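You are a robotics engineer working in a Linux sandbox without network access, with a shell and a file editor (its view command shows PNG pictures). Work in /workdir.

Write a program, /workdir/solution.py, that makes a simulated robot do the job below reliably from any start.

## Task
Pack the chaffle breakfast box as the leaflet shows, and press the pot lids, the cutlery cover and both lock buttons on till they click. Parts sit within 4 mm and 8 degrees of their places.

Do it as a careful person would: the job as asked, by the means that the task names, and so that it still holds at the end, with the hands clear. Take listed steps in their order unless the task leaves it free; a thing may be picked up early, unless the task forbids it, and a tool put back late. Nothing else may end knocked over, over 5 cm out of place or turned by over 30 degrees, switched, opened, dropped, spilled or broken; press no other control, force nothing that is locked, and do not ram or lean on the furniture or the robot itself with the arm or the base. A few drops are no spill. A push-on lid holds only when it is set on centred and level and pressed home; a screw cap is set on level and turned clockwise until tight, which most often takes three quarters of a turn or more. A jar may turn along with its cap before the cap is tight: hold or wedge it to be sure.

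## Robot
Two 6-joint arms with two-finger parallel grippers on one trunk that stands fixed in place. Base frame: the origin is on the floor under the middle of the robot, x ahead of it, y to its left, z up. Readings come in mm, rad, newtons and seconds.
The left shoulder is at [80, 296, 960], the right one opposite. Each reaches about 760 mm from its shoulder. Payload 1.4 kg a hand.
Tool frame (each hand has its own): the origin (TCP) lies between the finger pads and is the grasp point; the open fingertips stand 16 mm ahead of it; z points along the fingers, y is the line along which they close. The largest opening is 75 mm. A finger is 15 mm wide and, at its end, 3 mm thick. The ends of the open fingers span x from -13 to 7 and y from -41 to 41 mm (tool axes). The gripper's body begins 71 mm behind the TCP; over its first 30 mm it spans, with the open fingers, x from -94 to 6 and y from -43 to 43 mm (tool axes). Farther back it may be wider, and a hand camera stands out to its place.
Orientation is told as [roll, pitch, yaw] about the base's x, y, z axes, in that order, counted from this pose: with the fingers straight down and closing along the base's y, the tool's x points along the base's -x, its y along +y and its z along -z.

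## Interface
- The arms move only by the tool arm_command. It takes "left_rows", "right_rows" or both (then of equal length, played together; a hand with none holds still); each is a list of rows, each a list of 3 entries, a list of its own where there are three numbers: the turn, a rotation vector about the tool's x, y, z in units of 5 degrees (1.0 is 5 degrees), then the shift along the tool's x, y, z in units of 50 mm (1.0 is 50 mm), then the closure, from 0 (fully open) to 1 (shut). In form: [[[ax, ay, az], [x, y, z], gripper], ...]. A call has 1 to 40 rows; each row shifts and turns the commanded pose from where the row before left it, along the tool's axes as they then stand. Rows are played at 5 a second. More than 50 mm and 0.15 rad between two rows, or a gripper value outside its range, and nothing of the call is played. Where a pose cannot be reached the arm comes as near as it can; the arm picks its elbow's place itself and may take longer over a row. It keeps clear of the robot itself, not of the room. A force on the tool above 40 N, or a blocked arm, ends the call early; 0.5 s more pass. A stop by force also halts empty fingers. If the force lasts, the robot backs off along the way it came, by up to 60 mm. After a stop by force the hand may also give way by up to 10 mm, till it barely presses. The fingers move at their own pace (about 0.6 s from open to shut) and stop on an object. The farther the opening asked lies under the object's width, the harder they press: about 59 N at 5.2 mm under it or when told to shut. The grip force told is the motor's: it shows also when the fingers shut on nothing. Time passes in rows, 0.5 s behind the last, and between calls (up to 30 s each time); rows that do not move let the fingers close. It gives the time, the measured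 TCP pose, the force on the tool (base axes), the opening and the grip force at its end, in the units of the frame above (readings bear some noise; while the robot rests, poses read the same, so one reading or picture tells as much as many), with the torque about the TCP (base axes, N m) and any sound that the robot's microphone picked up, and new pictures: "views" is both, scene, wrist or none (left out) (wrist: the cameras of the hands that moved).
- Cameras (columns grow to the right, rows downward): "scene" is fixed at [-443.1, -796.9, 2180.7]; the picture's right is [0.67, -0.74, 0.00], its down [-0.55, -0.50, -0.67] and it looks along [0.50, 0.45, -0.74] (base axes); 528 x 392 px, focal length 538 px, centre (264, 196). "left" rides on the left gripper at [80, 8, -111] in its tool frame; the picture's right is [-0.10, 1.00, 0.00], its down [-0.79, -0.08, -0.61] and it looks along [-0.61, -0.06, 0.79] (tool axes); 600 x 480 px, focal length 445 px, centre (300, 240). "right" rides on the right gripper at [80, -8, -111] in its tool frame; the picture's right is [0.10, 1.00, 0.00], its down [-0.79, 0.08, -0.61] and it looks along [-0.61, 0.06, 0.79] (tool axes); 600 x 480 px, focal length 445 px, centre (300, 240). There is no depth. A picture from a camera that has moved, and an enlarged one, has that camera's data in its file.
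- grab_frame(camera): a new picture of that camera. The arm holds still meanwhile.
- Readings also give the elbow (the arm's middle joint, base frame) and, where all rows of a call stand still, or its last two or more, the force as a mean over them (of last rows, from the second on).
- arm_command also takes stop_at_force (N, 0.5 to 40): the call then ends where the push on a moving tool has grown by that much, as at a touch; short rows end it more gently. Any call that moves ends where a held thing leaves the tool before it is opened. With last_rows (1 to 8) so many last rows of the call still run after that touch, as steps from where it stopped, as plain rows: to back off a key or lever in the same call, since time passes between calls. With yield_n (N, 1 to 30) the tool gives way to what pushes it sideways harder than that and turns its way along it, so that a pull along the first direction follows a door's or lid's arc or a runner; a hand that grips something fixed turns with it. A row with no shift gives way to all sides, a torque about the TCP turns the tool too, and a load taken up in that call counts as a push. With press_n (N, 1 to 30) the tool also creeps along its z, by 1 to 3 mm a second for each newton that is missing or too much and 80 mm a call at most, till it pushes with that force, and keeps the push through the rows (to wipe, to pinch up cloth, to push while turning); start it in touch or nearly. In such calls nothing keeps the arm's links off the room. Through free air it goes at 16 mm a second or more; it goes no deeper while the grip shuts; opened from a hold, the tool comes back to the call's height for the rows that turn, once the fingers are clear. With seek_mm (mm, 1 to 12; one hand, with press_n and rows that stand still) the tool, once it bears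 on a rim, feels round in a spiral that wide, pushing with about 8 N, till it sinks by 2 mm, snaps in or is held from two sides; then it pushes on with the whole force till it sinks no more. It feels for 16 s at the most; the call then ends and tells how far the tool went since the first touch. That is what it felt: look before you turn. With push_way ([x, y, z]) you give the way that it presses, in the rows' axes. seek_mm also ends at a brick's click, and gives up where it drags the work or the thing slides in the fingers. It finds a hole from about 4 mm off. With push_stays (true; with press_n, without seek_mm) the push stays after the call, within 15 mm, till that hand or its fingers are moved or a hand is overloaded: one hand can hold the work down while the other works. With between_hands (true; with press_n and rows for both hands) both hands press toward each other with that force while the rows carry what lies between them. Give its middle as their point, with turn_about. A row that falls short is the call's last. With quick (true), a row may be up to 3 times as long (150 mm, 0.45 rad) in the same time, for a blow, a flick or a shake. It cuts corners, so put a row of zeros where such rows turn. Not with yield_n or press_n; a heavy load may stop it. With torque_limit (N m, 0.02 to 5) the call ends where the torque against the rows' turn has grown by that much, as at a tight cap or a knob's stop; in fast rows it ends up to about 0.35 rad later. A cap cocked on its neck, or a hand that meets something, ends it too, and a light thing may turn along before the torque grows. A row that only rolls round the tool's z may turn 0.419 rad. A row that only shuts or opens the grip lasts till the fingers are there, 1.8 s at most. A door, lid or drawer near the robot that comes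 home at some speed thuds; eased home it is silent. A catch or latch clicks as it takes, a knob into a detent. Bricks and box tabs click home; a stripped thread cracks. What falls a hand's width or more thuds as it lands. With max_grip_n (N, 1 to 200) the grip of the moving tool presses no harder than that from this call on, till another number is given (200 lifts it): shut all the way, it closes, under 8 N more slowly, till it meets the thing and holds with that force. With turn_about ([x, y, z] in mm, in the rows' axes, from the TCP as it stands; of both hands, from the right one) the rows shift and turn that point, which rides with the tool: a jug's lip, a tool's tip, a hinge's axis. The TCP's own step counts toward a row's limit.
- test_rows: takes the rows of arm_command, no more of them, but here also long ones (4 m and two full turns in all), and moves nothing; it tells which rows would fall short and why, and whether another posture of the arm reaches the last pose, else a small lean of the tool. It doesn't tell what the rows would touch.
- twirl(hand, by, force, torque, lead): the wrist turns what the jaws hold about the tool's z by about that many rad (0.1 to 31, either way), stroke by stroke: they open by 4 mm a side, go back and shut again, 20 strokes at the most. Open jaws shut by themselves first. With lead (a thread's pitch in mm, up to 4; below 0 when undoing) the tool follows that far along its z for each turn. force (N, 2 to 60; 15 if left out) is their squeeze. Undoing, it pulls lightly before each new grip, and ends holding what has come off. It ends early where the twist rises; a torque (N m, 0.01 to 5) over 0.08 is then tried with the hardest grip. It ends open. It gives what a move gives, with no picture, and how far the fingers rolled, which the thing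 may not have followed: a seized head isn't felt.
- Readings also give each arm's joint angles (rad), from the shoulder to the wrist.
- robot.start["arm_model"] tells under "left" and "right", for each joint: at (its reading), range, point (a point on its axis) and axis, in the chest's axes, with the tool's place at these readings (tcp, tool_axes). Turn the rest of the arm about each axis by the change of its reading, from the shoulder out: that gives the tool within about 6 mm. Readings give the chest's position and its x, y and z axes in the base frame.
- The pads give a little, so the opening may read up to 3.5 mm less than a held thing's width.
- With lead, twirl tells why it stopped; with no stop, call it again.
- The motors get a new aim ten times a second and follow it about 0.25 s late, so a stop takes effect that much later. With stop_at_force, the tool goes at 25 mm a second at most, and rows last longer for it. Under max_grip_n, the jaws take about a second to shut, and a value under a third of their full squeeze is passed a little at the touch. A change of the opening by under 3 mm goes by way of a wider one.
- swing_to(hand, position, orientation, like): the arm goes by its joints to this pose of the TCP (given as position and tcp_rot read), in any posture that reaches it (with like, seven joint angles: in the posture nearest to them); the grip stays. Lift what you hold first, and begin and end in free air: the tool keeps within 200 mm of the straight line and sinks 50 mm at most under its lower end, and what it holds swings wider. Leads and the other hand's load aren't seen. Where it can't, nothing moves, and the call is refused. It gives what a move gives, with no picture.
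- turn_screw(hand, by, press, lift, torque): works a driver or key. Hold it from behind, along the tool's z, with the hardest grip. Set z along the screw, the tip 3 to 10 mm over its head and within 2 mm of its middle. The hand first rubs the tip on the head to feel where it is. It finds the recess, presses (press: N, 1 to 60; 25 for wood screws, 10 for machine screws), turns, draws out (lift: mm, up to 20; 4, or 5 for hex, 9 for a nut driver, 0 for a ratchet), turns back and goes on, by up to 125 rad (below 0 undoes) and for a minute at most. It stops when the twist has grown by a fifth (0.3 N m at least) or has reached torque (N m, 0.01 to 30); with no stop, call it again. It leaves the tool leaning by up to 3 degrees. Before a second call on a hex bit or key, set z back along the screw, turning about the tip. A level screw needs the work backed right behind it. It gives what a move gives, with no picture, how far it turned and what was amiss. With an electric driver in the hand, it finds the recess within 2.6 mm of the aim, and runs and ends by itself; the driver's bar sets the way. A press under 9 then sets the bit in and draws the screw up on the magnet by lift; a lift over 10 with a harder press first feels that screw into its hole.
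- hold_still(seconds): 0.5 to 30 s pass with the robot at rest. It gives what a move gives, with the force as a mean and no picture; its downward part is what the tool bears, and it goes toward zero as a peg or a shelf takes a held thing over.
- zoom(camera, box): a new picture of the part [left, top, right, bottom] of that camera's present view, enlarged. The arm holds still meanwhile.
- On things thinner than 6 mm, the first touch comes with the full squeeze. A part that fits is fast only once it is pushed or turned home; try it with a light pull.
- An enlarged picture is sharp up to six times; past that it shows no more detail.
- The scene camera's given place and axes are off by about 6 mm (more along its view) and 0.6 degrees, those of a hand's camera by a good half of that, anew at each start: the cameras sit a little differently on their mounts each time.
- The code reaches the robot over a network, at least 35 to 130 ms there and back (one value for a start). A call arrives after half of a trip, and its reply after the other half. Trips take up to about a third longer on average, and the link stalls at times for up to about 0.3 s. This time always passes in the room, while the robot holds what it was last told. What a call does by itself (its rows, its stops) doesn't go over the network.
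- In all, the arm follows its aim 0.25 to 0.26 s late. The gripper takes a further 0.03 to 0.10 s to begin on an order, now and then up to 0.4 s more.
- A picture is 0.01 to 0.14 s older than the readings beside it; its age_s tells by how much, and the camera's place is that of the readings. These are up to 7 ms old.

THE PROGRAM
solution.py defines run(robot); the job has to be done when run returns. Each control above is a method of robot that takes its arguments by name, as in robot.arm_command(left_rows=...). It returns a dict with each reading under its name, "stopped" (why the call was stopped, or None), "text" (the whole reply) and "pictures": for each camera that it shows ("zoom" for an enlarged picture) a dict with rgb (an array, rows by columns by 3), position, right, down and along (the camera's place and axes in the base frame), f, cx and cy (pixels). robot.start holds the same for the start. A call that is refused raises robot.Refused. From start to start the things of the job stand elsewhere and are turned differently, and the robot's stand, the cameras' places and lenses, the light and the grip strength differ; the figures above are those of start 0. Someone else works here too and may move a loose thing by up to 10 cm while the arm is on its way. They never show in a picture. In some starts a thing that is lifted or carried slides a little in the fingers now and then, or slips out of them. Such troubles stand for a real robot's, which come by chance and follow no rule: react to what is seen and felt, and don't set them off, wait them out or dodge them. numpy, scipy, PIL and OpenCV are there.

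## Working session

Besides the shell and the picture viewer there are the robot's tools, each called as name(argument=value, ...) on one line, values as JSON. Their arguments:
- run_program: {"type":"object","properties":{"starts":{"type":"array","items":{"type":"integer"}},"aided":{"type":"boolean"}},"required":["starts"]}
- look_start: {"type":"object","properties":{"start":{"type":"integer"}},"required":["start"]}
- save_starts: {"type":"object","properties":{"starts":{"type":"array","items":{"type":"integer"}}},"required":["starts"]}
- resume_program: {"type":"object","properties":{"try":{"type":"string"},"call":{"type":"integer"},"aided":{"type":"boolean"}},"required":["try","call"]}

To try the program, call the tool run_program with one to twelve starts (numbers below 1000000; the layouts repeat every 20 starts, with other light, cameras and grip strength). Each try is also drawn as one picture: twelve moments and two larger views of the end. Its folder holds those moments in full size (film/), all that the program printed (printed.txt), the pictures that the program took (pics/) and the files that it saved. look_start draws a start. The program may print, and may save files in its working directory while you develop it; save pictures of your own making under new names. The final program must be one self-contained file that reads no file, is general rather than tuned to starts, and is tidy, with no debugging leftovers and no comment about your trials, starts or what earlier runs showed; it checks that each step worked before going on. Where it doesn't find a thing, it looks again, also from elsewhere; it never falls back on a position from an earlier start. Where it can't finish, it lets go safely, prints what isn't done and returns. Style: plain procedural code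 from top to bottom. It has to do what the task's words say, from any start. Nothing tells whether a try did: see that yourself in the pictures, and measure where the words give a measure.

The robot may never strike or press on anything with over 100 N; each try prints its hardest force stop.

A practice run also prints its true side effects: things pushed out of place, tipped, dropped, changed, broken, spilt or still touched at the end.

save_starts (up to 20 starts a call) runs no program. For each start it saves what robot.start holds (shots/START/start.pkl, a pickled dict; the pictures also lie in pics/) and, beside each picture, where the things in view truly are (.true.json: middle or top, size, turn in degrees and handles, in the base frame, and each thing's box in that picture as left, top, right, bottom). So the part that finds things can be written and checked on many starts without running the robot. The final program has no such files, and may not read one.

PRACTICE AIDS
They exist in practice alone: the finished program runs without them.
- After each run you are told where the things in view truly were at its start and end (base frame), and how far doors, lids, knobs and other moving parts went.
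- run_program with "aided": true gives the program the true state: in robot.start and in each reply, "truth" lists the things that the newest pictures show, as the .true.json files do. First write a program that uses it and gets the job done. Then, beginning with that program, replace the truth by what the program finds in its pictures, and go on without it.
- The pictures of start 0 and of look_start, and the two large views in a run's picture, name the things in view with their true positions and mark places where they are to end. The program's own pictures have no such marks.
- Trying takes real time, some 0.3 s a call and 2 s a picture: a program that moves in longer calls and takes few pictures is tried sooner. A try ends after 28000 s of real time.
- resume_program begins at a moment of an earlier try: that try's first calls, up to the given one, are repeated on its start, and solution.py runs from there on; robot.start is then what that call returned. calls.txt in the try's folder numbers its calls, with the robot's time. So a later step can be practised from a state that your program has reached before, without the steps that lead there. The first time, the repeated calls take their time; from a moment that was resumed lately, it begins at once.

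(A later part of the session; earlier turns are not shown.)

```bash
cd /workdir && cat src/e_vision.py src/f_looking.py
```

```text
# ---------------------------------------------------------------- seeing

def colour_tables():
    a, b, light = np.meshgrid((np.arange(192) - 96) / 48, (np.arange(192) - 120) / 48, 3 + np.arange(16) / 6, indexing='ij')
    hue, strength = (np.arctan2(-b, a) / DEG + 60) % 360 - 60, np.hypot(a, b)

    def within(v, low, high, soft):
        return np.clip(np.minimum(v - low, high - v) / soft + 0.5, 0, 1)
    return {name: (within(hue, h0, h1, 5) * within(np.log(strength + 0.05), np.log(max(s0 + 0.05, 1e-3)), np.log(s1 + 0.05), 0.2)
                   * within(light, l0, 9, 0.3)).astype(np.float32).ravel() for name, (h0, h1, s0, s1, l0) in COLOURS.items()}


COLOUR_TABLES = colour_tables()


def make_view(hand, picture):
    """A picture with its camera's pose, its colour codes and what of the robot stands in it."""
    arm = ARMS[hand]
    rgb = picture['rgb'].astype(np.float32)
    logs = np.log(cv2.GaussianBlur(rgb, (0, 0), 0.9) + 10)
    a, b, light = logs[..., 0] - logs[..., 1], logs[..., 2] - logs[..., 1], logs @ np.float32([0.33, 0.34, 0.33])
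    cast, chroma = np.array([-0.1, 0.09]), np.stack([a, b], -1)[::4, ::4][abs(light[::4, ::4] - 4.8) < 0.4]
    for _ in range(6):
        table = chroma[norm(chroma - cast) < 0.07]
        cast = table.mean(0) if len(table) > 50 else cast
    if len(table) > 2000 and len(arm['casts']) < 25:
        arm['casts'].append(cast)
    cast = np.median(arm['casts'] or [cast], 0)
    i, j, k = (np.clip(v + 0.5, 0, n - 1).astype(np.int32) for v, n in
               (((a - cast[0]) * 48 + 96, 192), ((b - cast[1]) * 48 + 120, 192), ((light - 3) * 6, 16)))
    view = dict(hand=hand, soft=cv2.GaussianBlur(np.sqrt(rgb + 4) * 512, (0, 0), 0.7).astype(np.int16), codes=(i * 192 + j) * 16 + k,
                f=picture['f'], centre=np.array([picture['cx'], picture['cy']]) - 0.5,
                states={h: (a['q'].copy(), a['slack'].copy(), a['opening']) for h, a in ARMS.items()})
    return pose_view(view)


def spread_at(pose, mm, degrees):
    """The covariance, in the base frame, of shifts and of turns about a pose's origin."""
    return adjoint(pose) @ np.linalg.inv(weights(mm, mm, mm, degrees, degrees, degrees)) @ adjoint(pose).T


def pose_view(view):
    """Sets a view's pose, and the robot in it, by the present calibration."""
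    view['robot'] = []
    for hand, (q, slack, opening) in view['states'].items():
        frames = links(hand, q + error_terms(hand, q, slack) @ ARMS[hand]['errors'][6:30])
        view['robot'] += arm_solids(hand, frames, opening, hand != view['hand'])
        if hand == view['hand']:
            view['pose'] = frames[6] @ mount(hand)
    view['slop'] = spread_at(view['pose'] @ shift(z=150), 0.7, 0.15)
    view['free'] = np.pad(1 - paint(view, view['robot']), 1)
    return view


def take(hand):
    return make_view(hand, read(WORLD['robot'].grab_frame(camera=hand))['pictures'][hand])


def colour_map(view, colour):
    return COLOUR_TABLES[colour][view['codes']]


def lookup(image, u):
    """The values of the pixels nearest to places in an image."""
    rows, columns = image.shape[:2]
    return image[np.clip(u[..., 1] + 0.5, 0, rows - 1).astype(int), np.clip(u[..., 0] + 0.5, 0, columns - 1).astype(int)]


def pixels(view, points):
    """Where points in the camera's frame appear."""
    return points[..., :2] / np.maximum(points[..., 2:], 1) * view['f'] + view['centre']


def paint(view, solids):
    """The mask of the pixels that solids cover."""
    mask = np.zeros(view['codes'].shape, np.uint8)
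    back = inverse(view['pose'])
    for _, corners in solids:
        X = apply(back, corners)
        ahead, behind = X[X[:, 2] >= 20], X[X[:, 2] < 20]
        if len(ahead):
            t = (ahead[:, None, 2:] - 20) / (ahead[:, None, 2:] - behind[:, 2:])
            X = np.vstack([ahead, (ahead[:, None] + t * (behind - ahead[:, None])).reshape(-1, 3)])
            cv2.fillConvexPoly(mask, cv2.convexHull(pixels(view, X).round().astype(np.int32)), 1)
    return mask


def solids_of(parts):
    return [s for p in parts for s in moved(p['pose'], KINDS[p['kind']]['solids'])]


def outline(view, pose, shape, blockers, spacing=5):
    """Visible points of a part's outlines: place on the part, normal in the picture, colour."""
    M = inverse(view['pose']) @ pose
    found = []
    for corners, colour in shape['outlines']:
        X = apply(M, corners)
        if X[:, 2].min() < 15:
            continue
        u = pixels(view, X)
        start = cv2.convexHull(u.astype(np.float32), returnPoints=False)[:, 0]
        end = np.roll(start, -1)
        side = u[end] - u[start]
        length = norm(side) + 1e-9
        done = np.r_[0, np.cumsum(length)]
        s = np.arange(spacing / 2, done[-1], spacing)
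        k = np.searchsorted(done, s) - 1
        t, near, far = (s - done[k]) / length[k], X[start[k], 2], X[end[k], 2]
        t = t * near / (t * near + (1 - t) * far)
        found.append(np.c_[corners[start[k]] + t[:, None] * (corners[end[k]] - corners[start[k]]),
                           side[k, 1] / length[k], -side[k, 0] / length[k],
                           np.full(len(s), list(COLOURS).index(colour) if colour else -1)])
    points = np.vstack(found + [np.zeros((0, 6))])
    X = apply(M, points[:, :3])
    half = np.array(view['codes'].shape[::-1]) / 2
    inside = (abs(pixels(view, X) - half) < half - 5).all(1)
    points, X, eye = points[inside], apply(view['pose'], X[inside]), view['pose'][:3, 3]
    return points[~hidden(X, eye, moved(pose, shape['solids']) + view['robot'] + blockers)]


def linearised(view, pose, points):
    """Where outline points appear, and how they move along their normals when the part moves."""
    M = inverse(view['pose']) @ pose
    X, n = apply(M, points[:, :3]), points[:, 3:5]
    g = (np.c_[n, -(X[:, :2] * n).sum(1) / X[:, 2]] * view['f'] / X[:, 2:]) @ M[:3, :3]
    return pixels(view, X), np.c_[g, np.cross(points[:, :3], g)]


def edges(view, u, points, reach):
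    """The way from each point to the likeliest edge along its normal (px), and its weight."""
    n, t = points[:, 3:5], np.arange(-reach - 3, reach + 4)
    line = (u[:, None] + t[:, None] * n[:, None]).astype(np.float32)
    aside = (1.5 * n[:, None, ::-1] * [-1, 1]).astype(np.float32)
    profile = sum(cv2.remap(view['soft'], line + k * aside, None, cv2.INTER_LINEAR, borderMode=cv2.BORDER_REPLICATE)
                  for k in (-1, 0, 1)) / np.float32(192)
    slope = norm(profile[:, 3:-1] - profile[:, 1:-3]) / 2
    g = slope[:, 1:-1]
    score = np.where((g >= slope[:, :-2]) & (g > slope[:, 2:]), np.minimum(g, 8 + 0.1 * g), 0)
    codes = lookup(view['codes'], line)
    belongs = np.ones(g.shape)
    for index in np.unique(points[points[:, 5] >= 0, 5]):
        these = points[:, 5] == index
        p = COLOUR_TABLES[list(COLOURS)[int(index)]][codes[these]]
        inner = np.max([p[:, :-6], p[:, 1:-5], p[:, 2:-4]], 0)
        belongs[these] = 0.1 + 0.9 * inner * (1 - 0.3 * (p[:, 5:-1] + p[:, 6:]))
    score = score * belongs * np.exp(-(t[3:-3] / reach) ** 2)
    k, i = score.argmax(1), np.arange(len(u))
    before, peak, after = slope[i, k], slope[i, k + 1], slope[i, k + 2]
    way = t[k + 3] + np.clip(0.5 * (before - after) / (before - 2 * peak + after - 1e-9), -0.5, 0.5)
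    return way, np.clip((peak - 1) / 3, 0, 1) * (score[i, k] > 0) * np.minimum(1, 2.5 * belongs[i, k])


def track(shape, pose, views, prior, reaches=(8, 5, 3, 2, 2), blockers=(), centre=None):
    """Fits a part's outlines to the edges in the views. The prior holds it near the centre pose.

    Each view may be off by its own slop. Returns the pose, the information that the pictures give about it,
    the share of the outline that lies on edges, the number of points that were to be seen,
    and for each view by itself its information and its pull on the pose.
    """
    centre = pose if centre is None else centre
    apart = np.zeros((len(views), 6))
    for turn, reach in enumerate(reaches):
        if turn % 3 == 0:
            sets = [outline(view, pose @ screw(v), shape, list(blockers)) for view, v in zip(views, apart)]
        local, found = adjoint(inverse(pose)), []
        for k, (view, points) in enumerate(zip(views, sets)):
            if len(points) > 3:
                u, J = linearised(view, pose @ screw(apart[k]), points)
                found.append((k, J, *edges(view, u, points, reach), local @ view['slop'] @ local.T))
        if not found:
            return pose, np.zeros((6, 6)), 0., 0, []
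        offset, before, step = unscrew(inverse(centre) @ pose), apart.copy(), np.zeros(6)
        for width in (0.7, 0.35, 0.25, 0.25):
            terms, evidence = [], []
            for k, J, way, weight, slop in found:
                w = weight / (1 + ((way - J @ (step + apart[k] - before[k])) / (reach * width)) ** 2) / (0.6 * reach) ** 2
                H = J.T @ (J * w[:, None])
                evidence.append((views[k], H, J.T @ (w * way) + H @ before[k]))
                terms.append(np.linalg.solve(np.eye(6) + H @ slop, np.c_[H, evidence[-1][2]]))
            information, pull = np.sum(terms, 0)[:, :6], np.sum(terms, 0)[:, 6]
            step = np.linalg.solve(information + prior, pull - prior @ offset)
            for (k, *_, slop), term in zip(found, terms):
                apart[k] = slop @ (term[:, 6] - term[:, :6] @ step)
        pose = pose @ screw(step)
    fits = np.concatenate([weight * (abs(way - J @ (step + apart[k] - before[k])) < 1.2) for k, J, way, weight, _ in found])
    return pose, information, fits.mean(), len(fits), [(view, H, pull - H @ step) for view, H, pull in evidence]


COMPASS = np.float32([np.cos(np.arange(20) * np.pi / 10), np.sin(np.arange(20) * np.pi / 10)])


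def overlap(view, maps, shape, poses):
    """How well a part at each pose fills a patch of its colour and ends where that ends."""
    colour, seen = maps
    X = apply(inverse(view['pose']) @ poses, shape['hull'])
    u = pixels(view, X).astype(np.float32)
    each = np.arange(len(u))[:, None]
    corners = u[each, (u @ COMPASS).argmax(1)]
    sides = np.roll(corners, -1, 1) - corners
    length = norm(sides) + 1e-6
    done = np.cumsum(length, 1)
    s = (np.arange(28, dtype=np.float32) + 0.5) / 28 * done[:, -1:]
    k = (done[:, None] < s[..., None]).sum(2)
    along = sides[each, k] / length[each, k, None]
    rim = corners[each, k] + along * (s - done[each, k] + length[each, k])[..., None]
    middle, out = rim.mean(1, keepdims=True), along[..., ::-1] * np.float32([1, -1])
    total = 0.
    for scale, margin, gain in ((0.3, 0, 0.25), (0.65, 0, 0.35), (0.92, 0, 0.4), (1.03, 2.5, -0.35), (1.14, 4, -0.25)):
        p = middle + (rim - middle) * scale + out * margin + 1
        total = total + gain * (lookup(seen, p) * (lookup(colour, p) - (0.3 if gain > 0 else 0))).mean(1)
    return np.where(X[..., 2].min(1) > 30, total, 0)


def hunting_maps(view, shape, blockers=()):
    return np.pad(colour_map(view, shape['colour']), 1), view['free'] * np.pad(1 - paint(view, blockers), 1)


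def hunt(shape, poses, views, maps, spread, rounds=6, keep=12):
    """Improves candidate poses by trial; the columns of spread are the moves that are tried."""
    scores = np.zeros(0)
    for turn in range(rounds + 1):
        scores = sum(overlap(view, m, shape, poses) for view, m in zip(views, maps))
        best = np.argsort(-scores)[:keep]
        if turn == rounds:
            return poses[best], scores[best]
        moves = RANDOM.normal(size=(len(best), 20, spread.shape[1])) @ spread.T * 0.65 ** turn
        moves[:, 0] = 0
        poses = (poses[best, None] @ screw(moves.reshape(-1, 6)).reshape(len(best), 20, 4, 4)).reshape(-1, 4, 4)


def on_plane(view, u, z):
    """The points at height z that pixels show."""
    rays = np.c_[(np.reshape(u, (-1, 2)) - view['centre']) / view['f'], np.ones(np.size(u) // 2)] @ view['pose'][:3, :3].T
    eye = view['pose'][:3, 3]
    return eye + rays * ((z - eye[2]) / np.minimum(rays[:, 2], -0.05))[:, None]


# ---------------------------------------------------------------- calibrating on the box

# An arm's errors: its camera's mount, the four terms of error_terms for each joint, and the place of its base.
ERROR_UNITS = np.r_[np.ones(3), np.full(27, DEG), np.ones(3), DEG, DEG]
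ERROR_MEANS = ERROR_UNITS * np.r_[0, 0, 0, -0.3, 0, 0,
                                  0, 0.2, 0, 0, 0, 0,
                                  0, 0.035, 0.02, 0.33, 0.25, 0,
                                  -0.085, 0, 0, 0, -0.03, -0.05,
                                  0, 0, 0, 0.05, 0.115, 0,
                                  0, 0, -2.9, 0, -0.75]
ERROR_SIGMAS = ERROR_UNITS * np.r_[2.3, 2.3, 4.3, 0.2, 0.15, 0.27,
                                   0.4, 0.15, 0.25, 2.3, 1.1, 2.5,
                                   0.01, 0.01, 0.012, 0.05, 0.25, 0.01,
                                   0.03, 0.012, 0.012, 0.02, 0.015, 0.012,
                                   0.01, 0.03, 0.01, 0.03, 0.035, 0.01,
                                   10, 2, 1.5, 0.23, 0.21]
JOINT_NOISE = np.array([0.05, 0.03, 0.03, 0.03, 0.03, 0.03]) * DEG
SIGHTINGS = []
SPOTS = []


def camera_model(hand, q, slack):
    """The camera's pose, and how it moves (base frame) with the arm's errors and with its joints."""
    terms = error_terms(hand, q, slack)
    frames = links(hand, q + terms @ ARMS[hand]['errors'][6:30])
    camera, screws = frames[6] @ mount(hand), joint_screws(hand, frames)
    return camera, np.c_[adjoint(camera), screws @ terms, adjoint(ARMS[hand]['base'])[:, :5]], screws


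def calibrate(rounds=3):
    """Fits both arms' errors, and the poses of things that stand flat on the table, to all sightings of them."""
    n = len(ERROR_SIGMAS)
    for _ in range(rounds):
        H = np.zeros((2 * n + 6 * len(SPOTS),) * 2)
        g = np.zeros(len(H))
        for k, arm in enumerate(ARMS.values()):
            H[k * n:k * n + n, k * n:k * n + n] = np.diag(ERROR_SIGMAS ** -2)
            g[k * n:k * n + n] = (ERROR_MEANS - arm['errors']) / ERROR_SIGMAS ** 2
        for k, spot in enumerate(SPOTS):
            at, flat = slice(2 * n + 6 * k, 2 * n + 6 * k + 6), weights(300, 300, 0.3, 0.05, 0.05, 90)
            H[at, at] = flat
            g[at] = flat @ unscrew(inverse(spot) @ shift(*spot[:2, 3], TABLE) @ about(2, heading(spot)))
        for hand, q, slack, things in SIGHTINGS:
            camera, by_errors, by_joints = camera_model(hand, q, slack)
            first, J = list(ARMS).index(hand) * n, np.zeros((6 * len(things), len(H)))
            misses, spreads, local = [], [], np.vstack([adjoint(inverse(SPOTS[k])) for k, _, _ in things])
            J[:, first:first + n] = -local @ by_errors
            for i, (k, seen, spread) in enumerate(things):
                J[6 * i:6 * i + 6, 2 * n + 6 * k:2 * n + 6 * k + 6] = np.eye(6)
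                misses.append(unscrew(inverse(SPOTS[k]) @ camera @ seen))
                loose = local[6 * i:6 * i + 6] @ by_joints * JOINT_NOISE
                spreads.append((spread + loose @ loose.T) * (misses[-1] @ np.linalg.solve(spread + loose @ loose.T, misses[-1]) / 20) + spread)
            loose = local @ by_joints * JOINT_NOISE
            WJ = np.linalg.solve(block_diag(*spreads) + loose @ loose.T, J)
            H, g = H + J.T @ WJ, g + WJ.T @ np.concatenate(misses)
        step = np.linalg.solve(H, g)
        for k, (hand, arm) in enumerate(ARMS.items()):
            set_errors(hand, arm['errors'] + step[k * n:k * n + n])
        SPOTS[:] = [spot @ screw(v) for spot, v in zip(SPOTS, step[2 * n:].reshape(-1, 6))]


def note_sightings(view, fits):
    """Keeps for the calibration what single fits in a view gave, by the number of the thing's spot."""
    floor = np.linalg.inv(weights(0.2, 0.2, 0.2, 0.07, 0.07, 0.04))
    things = [(k, inverse(view['pose']) @ pose, 1.5 * np.linalg.inv(information + weights(30, 30, 30, 10, 10, 10)) + floor)
              for k, (pose, information, *_) in fits.items()]
    if things:
        SIGHTINGS.append((view['hand'], *view['states'][view['hand']][:2], things))


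def alone(view):
    """The view as a frame of its own, without the doubt about its pose."""
    return [{**view, 'slop': np.zeros((6, 6))}]


def search_box(view, near=None, blockers=()):
    """Looks for the box in one view whose pose may be some degrees off; returns the best fit."""
    shape, view = KINDS['box'], alone(view)[0]
    maps = hunting_maps(view, shape)
    if near is None:
        rows, columns = np.nonzero(cv2.erode(maps[0] * maps[1], np.ones((9, 9)))[::4, ::4] > 0.5)
        if len(rows) < 30:
            return None
        k = RANDOM.integers(len(rows), size=2500)
        x, y, _ = on_plane(view, np.c_[columns[k], rows[k]] * 4., TABLE + 30).T
        poses = shift(x, y, TABLE) @ about(2, RANDOM.uniform(0, np.pi, len(k)))
    else:
        poses = near @ screw(RANDOM.normal(size=(500, 6)) * [22, 22, 5, 0.02, 0.02, 0.08])
    order = np.argsort(-overlap(view, maps, shape, poses))[:150]
    poses, fits = poses[order], []
    for _ in range(5 if near is None else 2):
        if not len(poses):
            break
        alike = (norm(poses[:, :2, 3] - poses[0, :2, 3]) < 45) & (abs(np.sin(heading(poses) - heading(poses[0]))) < 0.4)
        pose = hunt(shape, poses[alike], [view], [maps], np.diag([12, 12, 8, 0.035, 0.035, 0.08]), keep=8)[0][0]
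        poses = poses[~alike]
        coarse = {**shape, 'outlines': shape['outlines'][:1]}
        pose = track(coarse, pose, [view], weights(30, 30, 15, 3, 3, 8), (18, 14, 10, 8, 6, 4), blockers)[0]
        for flip in (0, np.pi) if near is None else (0,):
            fits.append(track(shape, pose @ about(2, flip), [view], weights(10, 10, 10, 2, 2, 3), (7, 5, 4, 3, 2, 2), blockers))
        if max(fit[2] * (fit[3] > 200) for fit in fits) > 0.65:
            break
    return max(fits, key=lambda fit: fit[2] * min(fit[3], 300))


# ---------------------------------------------------------------- choosing where to look from

FOCAL = 445.


def camera_choices(hand, targets, distances, maps, count=1500):
    """Joint angles from which the hand's camera has one of the targets in the free part of its picture."""
    targets = np.reshape(targets, (-1, 3))
    targets = targets[RANDOM.integers(len(targets), size=count)]
    toward = np.arctan2(targets[:, 1] - 300 * SIDE[hand], targets[:, 0] - 60)
    yaw, lean, roll, column, row, distance = RANDOM.uniform([-1, -0.35, -1.7, 230, 80, distances[0]],
                                                            [1, 0.9, 1.7, 370, 190, distances[1]], (count, 6)).T
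    tools = about(2, toward + yaw) @ about(1, -lean) @ about(2, roll) @ about(1, np.pi)
    spot = apply(mount(hand), unit(np.c_[column - 300, row - 240, np.full(count, FOCAL)]) * distance[:, None])
    tools[:, :3, 3] = targets - (tools[:, :3, :3] @ spot[..., None])[..., 0]
    q = solve_joints(hand, tools)
    q = q[(joint_room(hand, q) > 0.06) & (q[:, 2] > 0.7) & (tools[:, 0, 3] > 190)]
    return q[(headroom(hand, q, maps) > 22) & (body_gap(hand, q) > 5)]


def planned_view(hand, q):
    """The view that the camera would have, without a picture."""
    frames = links(hand, q)
    return dict(hand=hand, pose=frames[6] @ mount(hand), f=FOCAL, centre=np.array([299.5, 239.5]), codes=np.empty((480, 600), bool),
                robot=arm_solids(hand, frames, ARMS[hand]['opening'], False))


def in_sight(hand, q, points):
    """Which points lie in the picture beside the fingers, and the rays to them, for each set of joint angles."""
    view = planned_view(hand, home(hand))
    free = np.pad(cv2.erode(1 - paint(view, view['robot']), np.ones((15, 15)))[8:-8, 8:-8], 8)
    cameras = links(hand, q)[6] @ mount(hand)
    u = np.clip(pixels(view, apply(inverse(cameras), points)), 0, [599, 479]).astype(int)
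    return free[u[..., 1], u[..., 0]] > 0, points - cameras[:, None, :3, 3]


def effort(hand, q):
    return abs(q - true_joints(hand)).max(-1)


def look_from(hand, choices, maps):
    """A picture from the first of the choices that the arm can get to."""
    for q in choices[:6]:
        try:
            travel(hand, q, maps, rest=1)
            return take(hand)
        except Setback:
            pass
    raise Setback(f'the {hand} camera has no place to look from')


def note_box(view, fit, elsewhere):
    if elsewhere:
        SPOTS.append(fit[0])
    note_sightings(view, {len(SPOTS) - 1: fit})
    calibrate()
    WORLD['box']['pose'] = SPOTS[-1]


def find_box():
    """Looks over the table with either hand until the box is seen."""
    maps = relief()
    for y in (-50, -300, 200, -50, -450, 350) * 3:
        hand = 'left' if y + RANDOM.uniform(-150, 150) > 0 else 'right'
        q = camera_choices(hand, (520, y, TABLE), (400, 520), maps)
        around = block(440, 640, y - 200, y + 200, TABLE, TABLE + 60)
        seen, rays = in_sight(hand, q, np.vstack([around, (around + around.mean(0)) / 2]))
        view = look_from(hand, q[np.argsort(-seen.mean(1) + unit(rays)[..., 2].mean(1))], maps)
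        fit = search_box(view)
        if fit and fit[2] > 0.58 and fit[3] > 300:
            return note_box(view, fit, True)
    raise Setback('the box is not to be seen')


def calibrate_arm(hand, wanted=9):
    """Sights the box from postures that differ as much as may be."""
    maps, box, done = relief(), WORLD['box'], [home(hand)]
    for _ in range(2 * wanted):
        if sum(s[0] == hand for s in SIGHTINGS) >= wanted:
            return
        corners = apply(box['pose'], KINDS['box']['hull'])
        q = camera_choices(hand, corners.mean(0), (270, 560), maps, 2500)
        seen, rays = in_sight(hand, q, corners)
        sight = seen.mean(1) * (unit(rays)[..., 2].mean(1) < -0.5)
        q = q[sight >= min(0.85, np.sort(sight)[-20:][0])]
        novelty = norm((q[:, None] - done) * [1.5, 1, 0.7, 1, 1.3, 0.8]).min(1)
        view = look_from(hand, q[np.argsort(0.25 * effort(hand, q) - novelty)], maps)
        done.append(true_joints(hand))
        fit = track(KINDS['box'], box['pose'], alone(view), weights(10, 10, 10, 2, 2, 2), (12, 8, 6, 4, 3, 2, 2))
        if fit[2] < 0.58:
            fit = search_box(view, box['pose'])
        if fit[2] < 0.55:
            fit = search_box(view) or fit
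        if fit[2] > 0.55 and fit[3] > 200:
            note_box(view, fit, norm(fit[0][:3, 3] - box['pose'][:3, 3]) > (15 if sum(s[0] == hand for s in SIGHTINGS) > 3 else 70))


def survey(low, high, times=2):
    """Pictures that show each spot of a stretch of the table so many times."""
    maps, views = relief(), []
    x, y = np.meshgrid(np.arange(low[0], high[0], 30), np.arange(low[1], high[1], 30))
    spots = np.c_[x.ravel(), y.ravel(), np.full(x.size, TABLE + 15)]
    need = np.full(len(spots), float(times))
    for hand in SIDE:
        own = spots[:, 1] * SIDE[hand] > -150
        q = camera_choices(hand, spots[own], (330, 500), maps, 2500) if own.any() else []
        if not len(q):
            continue
        seen, rays = in_sight(hand, q, spots)
        seen = seen * np.clip((620 - norm(rays)) / 120, 0, 1) * np.clip((-unit(rays)[..., 2] - 0.42) / 0.2, 0, 1)
        share = np.where((spots[:, 1] * SIDE[hand] > -40) | (hand == 'right'), 1, 0.1)
        while len(views) < 24:
            gain = np.minimum(seen, need) @ share
            if gain.max() < min(22, 0.12 * len(spots)):
                break
            views.append(look_from(hand, q[np.argsort(-gain / (1 + 0.15 * effort(hand, q)))], maps))
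            alike = norm(q - true_joints(hand))
            need = np.maximum(need - seen[alike.argmin()], 0)
            seen[alike < 0.5] = 0
    return views


def begin(robot):
    """Sets up what is known before anything has been seen, and brings both arms home."""
    for known in (ARMS, WORLD, PARTS, SIGHTINGS, SPOTS):
        known.clear()
    for hand in SIDE:
        ARMS[hand] = dict(slack=np.zeros(6), casts=[], sag=np.zeros(6), closure=0., part=None)
        set_errors(hand, ERROR_MEANS.copy())
    x = ORIGIN[0] + np.arange(MAP_SIZE[0], dtype=np.float32)
    unknown = np.tile(TABLE + np.clip(100 + 2 * (x[:, None] - 620), 100, 300), MAP_SIZE[1])
    WORLD.update(robot=robot, heard=0, box=dict(kind='box', pose=None, hand=None), fixtures=unknown.astype(np.float32))
    PARTS.append(WORLD['box'])
    read(robot.start)
    for hand in SIDE:
        resync(hand)
    for hand in SIDE:
        travel(hand, home(hand))
```

```bash
cd /workdir && cat src/g_finding.py src/i_observing.py
```

```text
# ---------------------------------------------------------------- finding the parts

def centre_of(part):
    return apply(part['pose'], [KINDS[part['kind']]['middle']])[0]


def sees(view, points):
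    """Whether points lie in the free part of the picture."""
    X = apply(inverse(view['pose']), points)
    return lookup(view['free'], pixels(view, X) + 1) * (X[..., 2] > 50) * (X[..., 2] < 750)


def votes(views, colour, low, size, z, step):
    """A map of a level at height z: for each cell, the share of the views that show the colour there."""
    share, count = 0, 0.3
    for view in views:
        M = (inverse(view['pose']) @ shift(low[0], low[1], z))[:3, [1, 0, 3]] * [step, step, 1]
        depth = M[2, 0] * np.arange(size[1]) + M[2, 1] * np.arange(size[0])[:, None] + M[2, 2]
        M[:2] = M[:2] * view['f'] + np.outer(view['centre'], M[2])
        seen, shown = (cv2.warpPerspective(image, M, (int(size[1]), int(size[0])), flags=cv2.WARP_INVERSE_MAP)
                       for image in (view['free'][1:-1, 1:-1], colour_map(view, colour)))
        seen = seen * ((depth > 50) & (depth < 750))
        share, count = share + seen * shown, count + seen
    return (share / count).astype(np.float32)


def seeds(shape, views, low, high, count, flat):
    """For each patch of a part's colour on which the views agree, the poses at which its footprints match it."""
    step, (colour, level) = 3., shape['sign']
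    size, rests, best, poses = ((np.array(high) - low) / step).astype(int), shape['rests'][:1 if flat else None], [], []
    for rest in rests:
        corners = apply(rest, shape['hull'])
        share = votes(views, colour, low, size, TABLE + level * corners[:, 2].max() + 3 * (not flat), step)
        half = int(norm(corners[:, :2]).max() / step) + 6
        for yaw in np.arange(0, 1 if len(shape['alike']) == 72 else 180, 10) * DEG:
            foot = cv2.convexHull((apply(about(2, yaw), corners)[:, 1::-1] / step + half).round().astype(np.int32))
            foot = cv2.fillConvexPoly(np.zeros((2 * half + 1,) * 2, np.float32), foot, 1)
            around = cv2.dilate(foot, np.ones((11, 11))) - cv2.dilate(foot, np.ones((3, 3)))
            best.append(cv2.filter2D(share, -1, foot / foot.sum() - around / around.sum(), borderType=cv2.BORDER_CONSTANT))
            poses.append(about(2, yaw) @ rest)
    points = np.stack(np.indices(size), -1) * step + low
    which = np.reshape(best, (len(rests), -1, *size)).argmax(1) + np.arange(0, len(best), len(best) // len(rests))[:, None, None]
    best, found = np.max(best, 0) * WORLD['table'][cells(points)], []
    while len(found) < count and best.max() > 0.12:
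        i = np.unravel_index(best.argmax(), size)
        found.append(shift(*points[i], TABLE) @ np.array(poses)[which[:, i[0], i[1]]])
        best[norm(points - points[i]) < 0.2 * shape['size'][0] + 14] = 0
    return found


def best_views(views, point, count=5):
    """The nearest views that show a point."""
    around = point + 12 * directions(-1, 1)
    shown = [v for v in views if sees(v, around).mean() > 0.6]
    return sorted(shown, key=lambda v: norm(v['pose'][:3, 3] - point))[:count]


def in_front(view, point, others):
    """The solids of the parts that may hide a point."""
    eye = view['pose'][:3, 3]
    return solids_of([p for p in others if norm((centre_of(p) - eye)[:2]) < norm((point - eye)[:2]) and centre_of(p)[2] > TABLE + 13])


def near(point, others, distance=260):
    return [p for p in others if norm(centre_of(p) - point) < distance]


def at_rest(shape, pose):
    """The nearest pose in which the part rests on the table."""
    poses = (pose @ shape['alike'])[:, None] @ inverse(shape['rests'])
    i, k = np.unravel_index((poses[..., 2, 2] - 1e-6 * np.arange(len(poses))[:, None]).argmax(), poses.shape[:2])
    x, y, _ = apply(pose, [shape['middle']])[0]
    rest = about(2, heading(poses[i, k])) @ shape['rests'][k]
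    return shift(x, y, TABLE) @ shift(*-apply(rest, [shape['middle']])[0] * [1, 1, 0]) @ rest


def prior_at(pose, point, frame, *sigmas):
    """A prior for a pose, with spreads along the axes of a frame and turns about a point of the part."""
    axes = frame.copy()
    axes[:3, 3] = apply(pose, [point])[0]
    change = adjoint(inverse(axes) @ pose)
    return change.T @ weights(*sigmas) @ change


def dropped(shape, pose, others):
    """Where a part comes to rest on the table or on the low things that may bear it, and whether they do."""
    rest = at_rest(shape, pose)
    middle, body = apply(rest, [shape['middle']])[0], apply(rest, shape['cloud'])
    body = np.vstack([body, (body + middle) / 2 * [1, 1, 0] + [0, 0, TABLE]]) if body[:, 2].max() > TABLE + 30 else body
    ground = np.full(len(body), TABLE)
    for other in others:
        if other['kind'] in BEARERS:
            base, local = KINDS[other['kind']]['solids'][0][1].max(0), apply(inverse(other['pose']), body)
            ground = np.where((abs(local[:, :2]) < base[:2]).all(1), other['pose'][2, 3] + base[2], ground)
    if ground.max() < TABLE + 2:
        return rest, False
    along, tilts = about(2, heading(rest)), np.arange(-16, 17, 2) * DEG
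    across = tilts if body[:, 2].max() < TABLE + 15 else np.zeros(1)
    leans = (along @ about(0, across)[:, None] @ about(1, tilts) @ inverse(along)).reshape(-1, 4, 4)
    heights = (ground - apply(leans, body - middle)[..., 2]).max(1)
    return shift(*middle[:2], heights.min()) @ leans[heights.argmin()] @ shift(*-middle) @ rest, True


def fit_flat(shape, pose, views, others, give=0.3):
    prior = prior_at(pose, shape['middle'], np.eye(4), 8, 8, give, give, give, 8)
    return track(shape, pose, views, prior, (8, 6, 4, 3, 2, 2), solids_of(others))


def fit_loose(shape, pose, views, others):
    """Tracks a part that lies about, as resting on what is under it unless the pictures speak against that."""
    free = track(shape, pose, views, prior_at(pose, shape['middle'], np.eye(4), 8, 8, 4, 5, 5, 8), (7, 5, 4, 3, 2, 2), solids_of(others))
    middle = apply(free[0], [shape['middle']])[0]
    sight = np.mean([unit(view['pose'][:3, 3] - middle) for view in views], 0)
    rest = free[0]
    for _ in range(2):
        rest, borne = dropped(shape, rest, others)
        rest = shift(*(middle + sight / sight[2] * (apply(rest, [shape['middle']])[0, 2] - middle[2]) - apply(rest, [shape['middle']])[0])) @ rest
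    resting = fit_flat(shape, rest, views, others, 2.5 if borne else 0.3)
    sunk = apply(free[0], shape['hull'])[:, 2].min() < TABLE - 2
    return resting if sunk or resting[2] > free[2] - 0.1 else free


def fit_at(shape, seed, views, others, flat):
    """The best fit of a part near a pose, and a mark up to 1 for how well it agrees with the views."""
    middle = apply(seed, [shape['middle']])[0]
    views, others = best_views(views, middle), near(middle, others)
    if not views:
        return None, 0.
    maps = [hunting_maps(view, shape, in_front(view, middle, others)) for view in views]
    size = shape['size'][0]
    n = 300 if size > 50 else 60
    x, y = middle[:2, None] + RANDOM.normal(size=(2, n)) * (3 + 0.02 * size)
    lift = RANDOM.uniform(-12, 10, n).clip(0) * (not flat)
    yaw = RANDOM.normal(size=n) * RANDOM.choice([0.05, 0.15, 0.8], n) + RANDOM.choice([0, np.pi], n)
    poses = shift(x, y, middle[2] + lift) @ about(2, yaw) @ shift(*-middle) @ seed
    spread = adjoint(shift(*shape['middle'])) * [2 + 0.04 * size, 2.5, 2.5, 0.07, 0.05, 0.06]
    poses, scores = hunt(shape, poses, views, maps, spread[:, [0, 1, 5]] if flat else spread, rounds=4, keep=6 if size > 50 else 3)
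    if scores[0] < 0.12 * len(views):
        return None, 0.
    tries = [poses[0]] + ([poses[0] @ about(2, np.pi)] if len(shape['alike']) == 1 else [])
    fits = [(fit_flat if flat else fit_loose)(shape, pose, views, others) for pose in tries]
    pose, _, support, count, _ = max(fits, key=lambda fit: fit[2])
    filled = sum(overlap(view, m, shape, pose[None])[0] for view, m in zip(views, maps)) / (len(views) + 0.3)
    return pose, (support * count / (count + 10) + filled / 0.7) / 2


def clashes(shape, pose, others):
    """Whether a part at this pose would be inside another."""
    core = apply(pose, shape['middle'] + 0.5 * (shape['cloud'] - shape['middle']))
    return any(((core @ planes[:, :3].T + planes[:, 3]).max(1) < 1.5).mean() > 0.3 for planes, _ in solids_of(others))


def find(name, views, low, high, wanted=1, flat=False):
    """The poses of up to so many parts of a kind that are not yet known, the surest first."""
    shape, others, fits, found = KINDS[name], standing(), [], []
    for seed in seeds(shape, views, low, high, 2 * wanted + 5, flat):
        sure = [part for part, mark in fits if mark > 0.62]
        if len(sure) < wanted and not clashes(shape, shift(z=9 * (not flat)) @ seed[0], others + sure):
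            pose, mark = max((fit_at(shape, pose, views, others + sure, flat) for pose in seed), key=lambda fit: fit[1])
            if mark > 0.4 and not clashes(shape, pose, others + sure):
                fits.append((dict(kind=name, pose=pose), mark))
    for part, mark in sorted(fits, key=lambda fit: -fit[1]):
        if len(found) < wanted and not clashes(shape, part['pose'], found):
            found.append(part)
    return [part['pose'] for part in found]


def recalibrate(views, things):
    """Adds the sightings of things that stand flat on the table to the calibration."""
    first = len(SPOTS)
    SPOTS.extend(thing['pose'] for thing in things)
    for view in views:
        fits = {}
        for k, thing in enumerate(things):
            if sees(view, apply(thing['pose'], KINDS[thing['kind']]['hull'])).mean() > 0.45:
                others = [p for p in near(centre_of(thing), standing([thing]), 200)]
                fit = track(KINDS[thing['kind']], thing['pose'], alone(view), weights(3, 3, 3, 0.6, 0.6, 1.5), (7, 4, 3, 2), solids_of(others))
                if fit[2] > 0.6 and fit[3] > 20:
                    fits[first + k] = fit
        note_sightings(view, fits)
    calibrate(5)
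    for thing, pose in zip(things, SPOTS[first:]):
        thing['pose'] = pose
    for view in views:
        pose_view(view)


def patches(mask, opened=1, closed=1):
    """The connected patches of a mask, the largest first."""
    mask = cv2.morphologyEx(mask.astype(np.uint8), cv2.MORPH_CLOSE, np.ones((closed, closed)))
    _, labels, stats, _ = cv2.connectedComponentsWithStats(cv2.morphologyEx(mask, cv2.MORPH_OPEN, np.ones((opened, opened))))
    return [labels == 1 + k for k in np.argsort(-stats[1:, 4])[:12]]


def map_table(views):
    """Marks how far the table reaches, and how high the leaflet and the surroundings may be."""
    step, box = 4, WORLD['box']['pose'][:2, 3]
    bare, pale = (votes(views, colour, ORIGIN + step / 2, np.array(MAP_SIZE) // step, TABLE, step) for colour in ('table', 'white'))
    x, y = np.indices(bare.shape) * step + ORIGIN[:, None, None] + step / 2
    top = patches(bare > 0.45, opened=3, closed=7)[0]
    (front, back), (right, left) = (np.percentile(v[top], (0.3, 99.7)) for v in (x, y))
    table = (x > front) & (x < back) & (y > right) & (y < left)
    heights = np.maximum(np.clip(0.8 * np.maximum(y - left - 15, right - 15 - y), 0, 110), np.clip(8 * (x - back - 5), 0, 300))
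    for leaflet in patches(table & (pale > 0.3) & (bare < 0.15) & (x > box[0] + 130), opened=5, closed=15)[:1]:
        across = np.flatnonzero(leaflet.sum(0) > 0.4 * leaflet.sum(0).max())
        foot = np.percentile([x[(bare[:, k] > 0.5) & (x[:, k] < back - 80), k].max(initial=front) for k in across], 80)
        beside = np.maximum(y[0, across[0]] - y, y - y[0, across[-1]])
        heights = np.maximum(heights, np.where((x > foot + 8) & (beside < 4), np.minimum(1.4 * (x - foot), 300), 0))
    WORLD['table'], WORLD['fixtures'] = (np.kron(v, np.ones((step, step))).astype(kind) for v, kind in ((table, bool), (TABLE + heights, np.float32)))


# ---------------------------------------------------------------- close looks

def follow(part, pose):
    """Gives a part a new pose; what sits on it goes along."""
    for rider in PARTS:
        if rider.get('on') is part:
            follow(rider, pose @ inverse(part['pose']) @ rider['pose'])
    part['pose'] = pose


def update_held():
    for hand, arm in ARMS.items():
        if arm['part']:
            arm['part']['pose'] = tool_pose(hand) @ arm['part']['grasp']


def around(part, distance=200):
    """The solids of the other parts that may hide it."""
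    return solids_of(near(centre_of(part), [p for p in PARTS if p is not part and p['pose'] is not None], distance))


def resting(part, mm=2., degrees=2., loose=0.4):
    """The prior for a part that stands on something; loose is how far its height and lean may differ."""
    return prior_at(part['pose'], KINDS[part['kind']]['middle'], np.eye(4), mm, mm, loose, loose / 2, loose / 2, degrees)


def gripped(part, mm=1.5, degrees=1.5):
    """The prior for a part between the fingers."""
    return prior_at(part['pose'], inverse(part['grasp'])[:3, 3], tool_pose(part['hand']), mm, 0.8, mm, 1.2, degrees, 1.2)


def fit_part(part, views, prior, reaches=(10, 7, 5, 3, 2, 2), start=None):
    return track(KINDS[part['kind']], part['pose'] if start is None else start, views, prior, reaches, around(part), part['pose'])


def observe(views, things):
    """Corrects the poses of parts, each given with its prior, by what the hands see from where they stand.

    Returns for each hand what leads from its computed pose to its true one, and for each part
    the share of its outline that was found (1 where too little of it is in sight to tell).
    """
    update_held()
    n, hands, supports = 6 * len(things), list(SIDE), []
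    H = block_diag(*[prior for _, prior in things], *[np.linalg.inv(spread_at(tool_pose(h), 0.8, 0.2)) for h in hands])
    g, floor = np.zeros(n + 12), np.linalg.inv(weights(0.15, 0.15, 0.15, 0.1, 0.1, 0.1))
    for k, (part, prior) in enumerate(things):
        pose, _, support, count, evidence = fit_part(part, views, prior)
        supports.append(support if count > 25 else 1.)
        local, offset = adjoint(inverse(part['pose'])), unscrew(inverse(part['pose']) @ pose)
        for view, information, pull in evidence if support > 0.35 else ():
            J = np.zeros((6, n + 12))
            J[:, 6 * k:6 * k + 6] = np.eye(6)
            for h, sign in ((part['hand'], 1), (view['hand'], -1)):
                if h:
                    J[:, n + 6 * hands.index(h):][:, :6] += sign * local
            term = np.linalg.solve(np.eye(6) + information @ floor, np.c_[information, pull + information @ offset])
            H, g = H + J.T @ term[:, :6] @ J, g + J.T @ term[:, 6]
    steps = np.linalg.solve(H, g).reshape(-1, 6)
    for (part, _), pose in zip(things, [part['pose'] @ screw(step) for (part, _), step in zip(things, steps)]):
        follow(part, pose)
        if part['hand']:
            part['grasp'] = inverse(tool_pose(part['hand'])) @ pose
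    tools = {h: tool_pose(h) for h in hands}
    return {h: tools[h] @ screw(adjoint(inverse(tools[h])) @ step) @ inverse(tools[h]) for h, step in zip(hands, steps[-2:])}, supports


def with_riders(part):
    """The shape of a part together with all that sits on it."""
    shape = dict(KINDS[part['kind']])
    for rider in PARTS:
        if rider.get('on') is part:
            M, more = inverse(part['pose']) @ rider['pose'], with_riders(rider)
            shape['outlines'] = shape['outlines'] + [(apply(M, corners), colour) for corners, colour in more['outlines']]
            shape['solids'] = shape['solids'] + moved(M, more['solids'])
    return shape


def lowest(part):
    return lowest(part['on']) if part.get('on') else part


def find_again(part, views):
    """Finds a part that has been pushed a little, with what sits on it; tells whether it did."""
    shape, middle = with_riders(part), centre_of(part)
    others = solids_of([p for p in near(middle, standing(), 200) if lowest(p) is not part])
    x, y, yaw = (RANDOM.normal(size=(1200, 3)) * [20, 20, 0.35] * RANDOM.choice([0.3, 1], (1200, 1))).T
    poses = shift(middle[0] + x, middle[1] + y, middle[2]) @ about(2, yaw) @ shift(*-middle) @ part['pose']
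    spread = adjoint(inverse(part['pose']) @ shift(*middle))[:, [0, 1, 5]] * [4, 4, 0.07]
    hunted = hunt(shape, poses, views, [hunting_maps(view, shape, others) for view in views], spread, rounds=3)[0]
    fits = []
    for pose in [*hunted[:12:4], *poses[np.argsort(np.hypot(x, y) + 60 * abs(yaw))[:800:50]]]:
        prior = prior_at(pose, shape['middle'], np.eye(4), 12, 12, 0.5, 0.5, 0.5, 12)
        fits.append(track(shape, pose, views, prior, (24, 18, 12, 8, 5, 3, 2, 2), others))
        if fits[-1][2] > 0.7 and fits[-1][3] > 40:
            break
    pose, _, support, count, _ = max(fits, key=lambda fit: fit[2] * min(fit[3], 40))
    if support > 0.55 and count > 25:
        follow(part, pose)
    return support > 0.55 and count > 25


def still_held(part, views):
    """Whether a part is seen between the fingers; finds it there if it has slid or turned."""
    update_held()
    shape, tool, middle = KINDS[part['kind']], tool_pose(part['hand']), inverse(part['grasp'])[:3, 3]
    maps = [hunting_maps(view, shape) for view in views]

    def mark(fit):
        return fit[2] + np.mean([overlap(view, m, shape, fit[0][None])[0] for view, m in zip(views, maps)])
    fits = [fit_part(part, views, gripped(part)), fit_part(part, views, gripped(part, 6, 12), (16, 12, 8, 5, 3, 2, 2))]
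    if max(fit[2] for fit in fits) < 0.62:
        moves = RANDOM.normal(size=(900, 6)) * [9, 0.5, 9, 0.02, 0.35, 0.02] * RANDOM.choice([0.4, 1], (900, 1))
        spread = adjoint(inverse(part['grasp'])) * [4, 0.5, 4, 0.02, 0.1, 0.02]
        start = hunt(shape, tool @ screw(moves) @ part['grasp'], views, maps, spread)[0][0]
        fits.append(fit_part(part, views, prior_at(part['pose'], middle, tool, 20, 1.5, 20, 3, 40, 3), start=start))
    marks = [mark(fit) - 0.04 * k for k, fit in enumerate(fits)]
    best = fits[int(np.argmax(marks))]
    if best is not fits[0] and max(marks) > 0.5:
        part['grasp'] = inverse(tool) @ best[0]
    return max(marks) > 0.5


def watch(hand, points, busy, hiding):
    """A picture of points from beside the other arm, which takes the given joint angles meanwhile; none if it cannot be had."""
    maps, other, middle = relief(), OTHER[hand], points.mean(0)
    q = np.vstack([true_joints(hand), camera_choices(hand, middle, (200, 450), maps)])
    for angles in busy:
        q = q[arm_gap(hand, q, angles) > 22]
    if not len(q):
        return []
    seen, rays = in_sight(hand, q, points)
    across = norm(np.cross(unit(rays.mean(1)), unit(middle - (tool_pose(other) @ mount(other))[:3, 3])))
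    marks = across - norm(rays.mean(1)) / 400 - 0.15 * effort(hand, q) + 0.2 * (effort(hand, q) == 0)
    some = np.argsort(-marks - 3 * seen.mean(1) + RANDOM.normal(size=len(q)) * 0.3 * (effort(hand, q) > 0))[:60]
    solids = hiding + arm_solids(other, links(other, true_joints(other)), ARMS[other]['opening'])
    shown = [(seen[k] & ~hidden(points, points[0] - rays[k, 0], solids)).mean() for k in some]
    q = q[some[np.argsort(-marks[some] - 3 * np.array(shown))]]
    if effort(hand, q[0]) == 0:
        return [take(hand)]
    try:
        return [look_from(hand, q, maps)]
    except Setback:
        return []


def table_corners():
    return [f(np.argwhere(WORLD['table']), 0) + ORIGIN for f in (np.min, np.max)]


def look_for(part):
    """Finds a part that is not where it was: first nearby, then all over the table."""
    whole = table_corners()
    stretches = [whole, whole]
    if part['pose'] is not None:
        stretches.insert(0, tuple(np.clip(centre_of(part)[:2] + d, *whole) for d in (-140, 140)))
    part['pose'] = None
    for low, high in stretches:
        found = find(part['kind'], survey(low, high, 3 if low is not whole[0] else 2), low - 40, high + 40)
        if found:
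            part['pose'] = found[0]
            return
    raise Setback(f'the {part["kind"]} is not to be seen')
```

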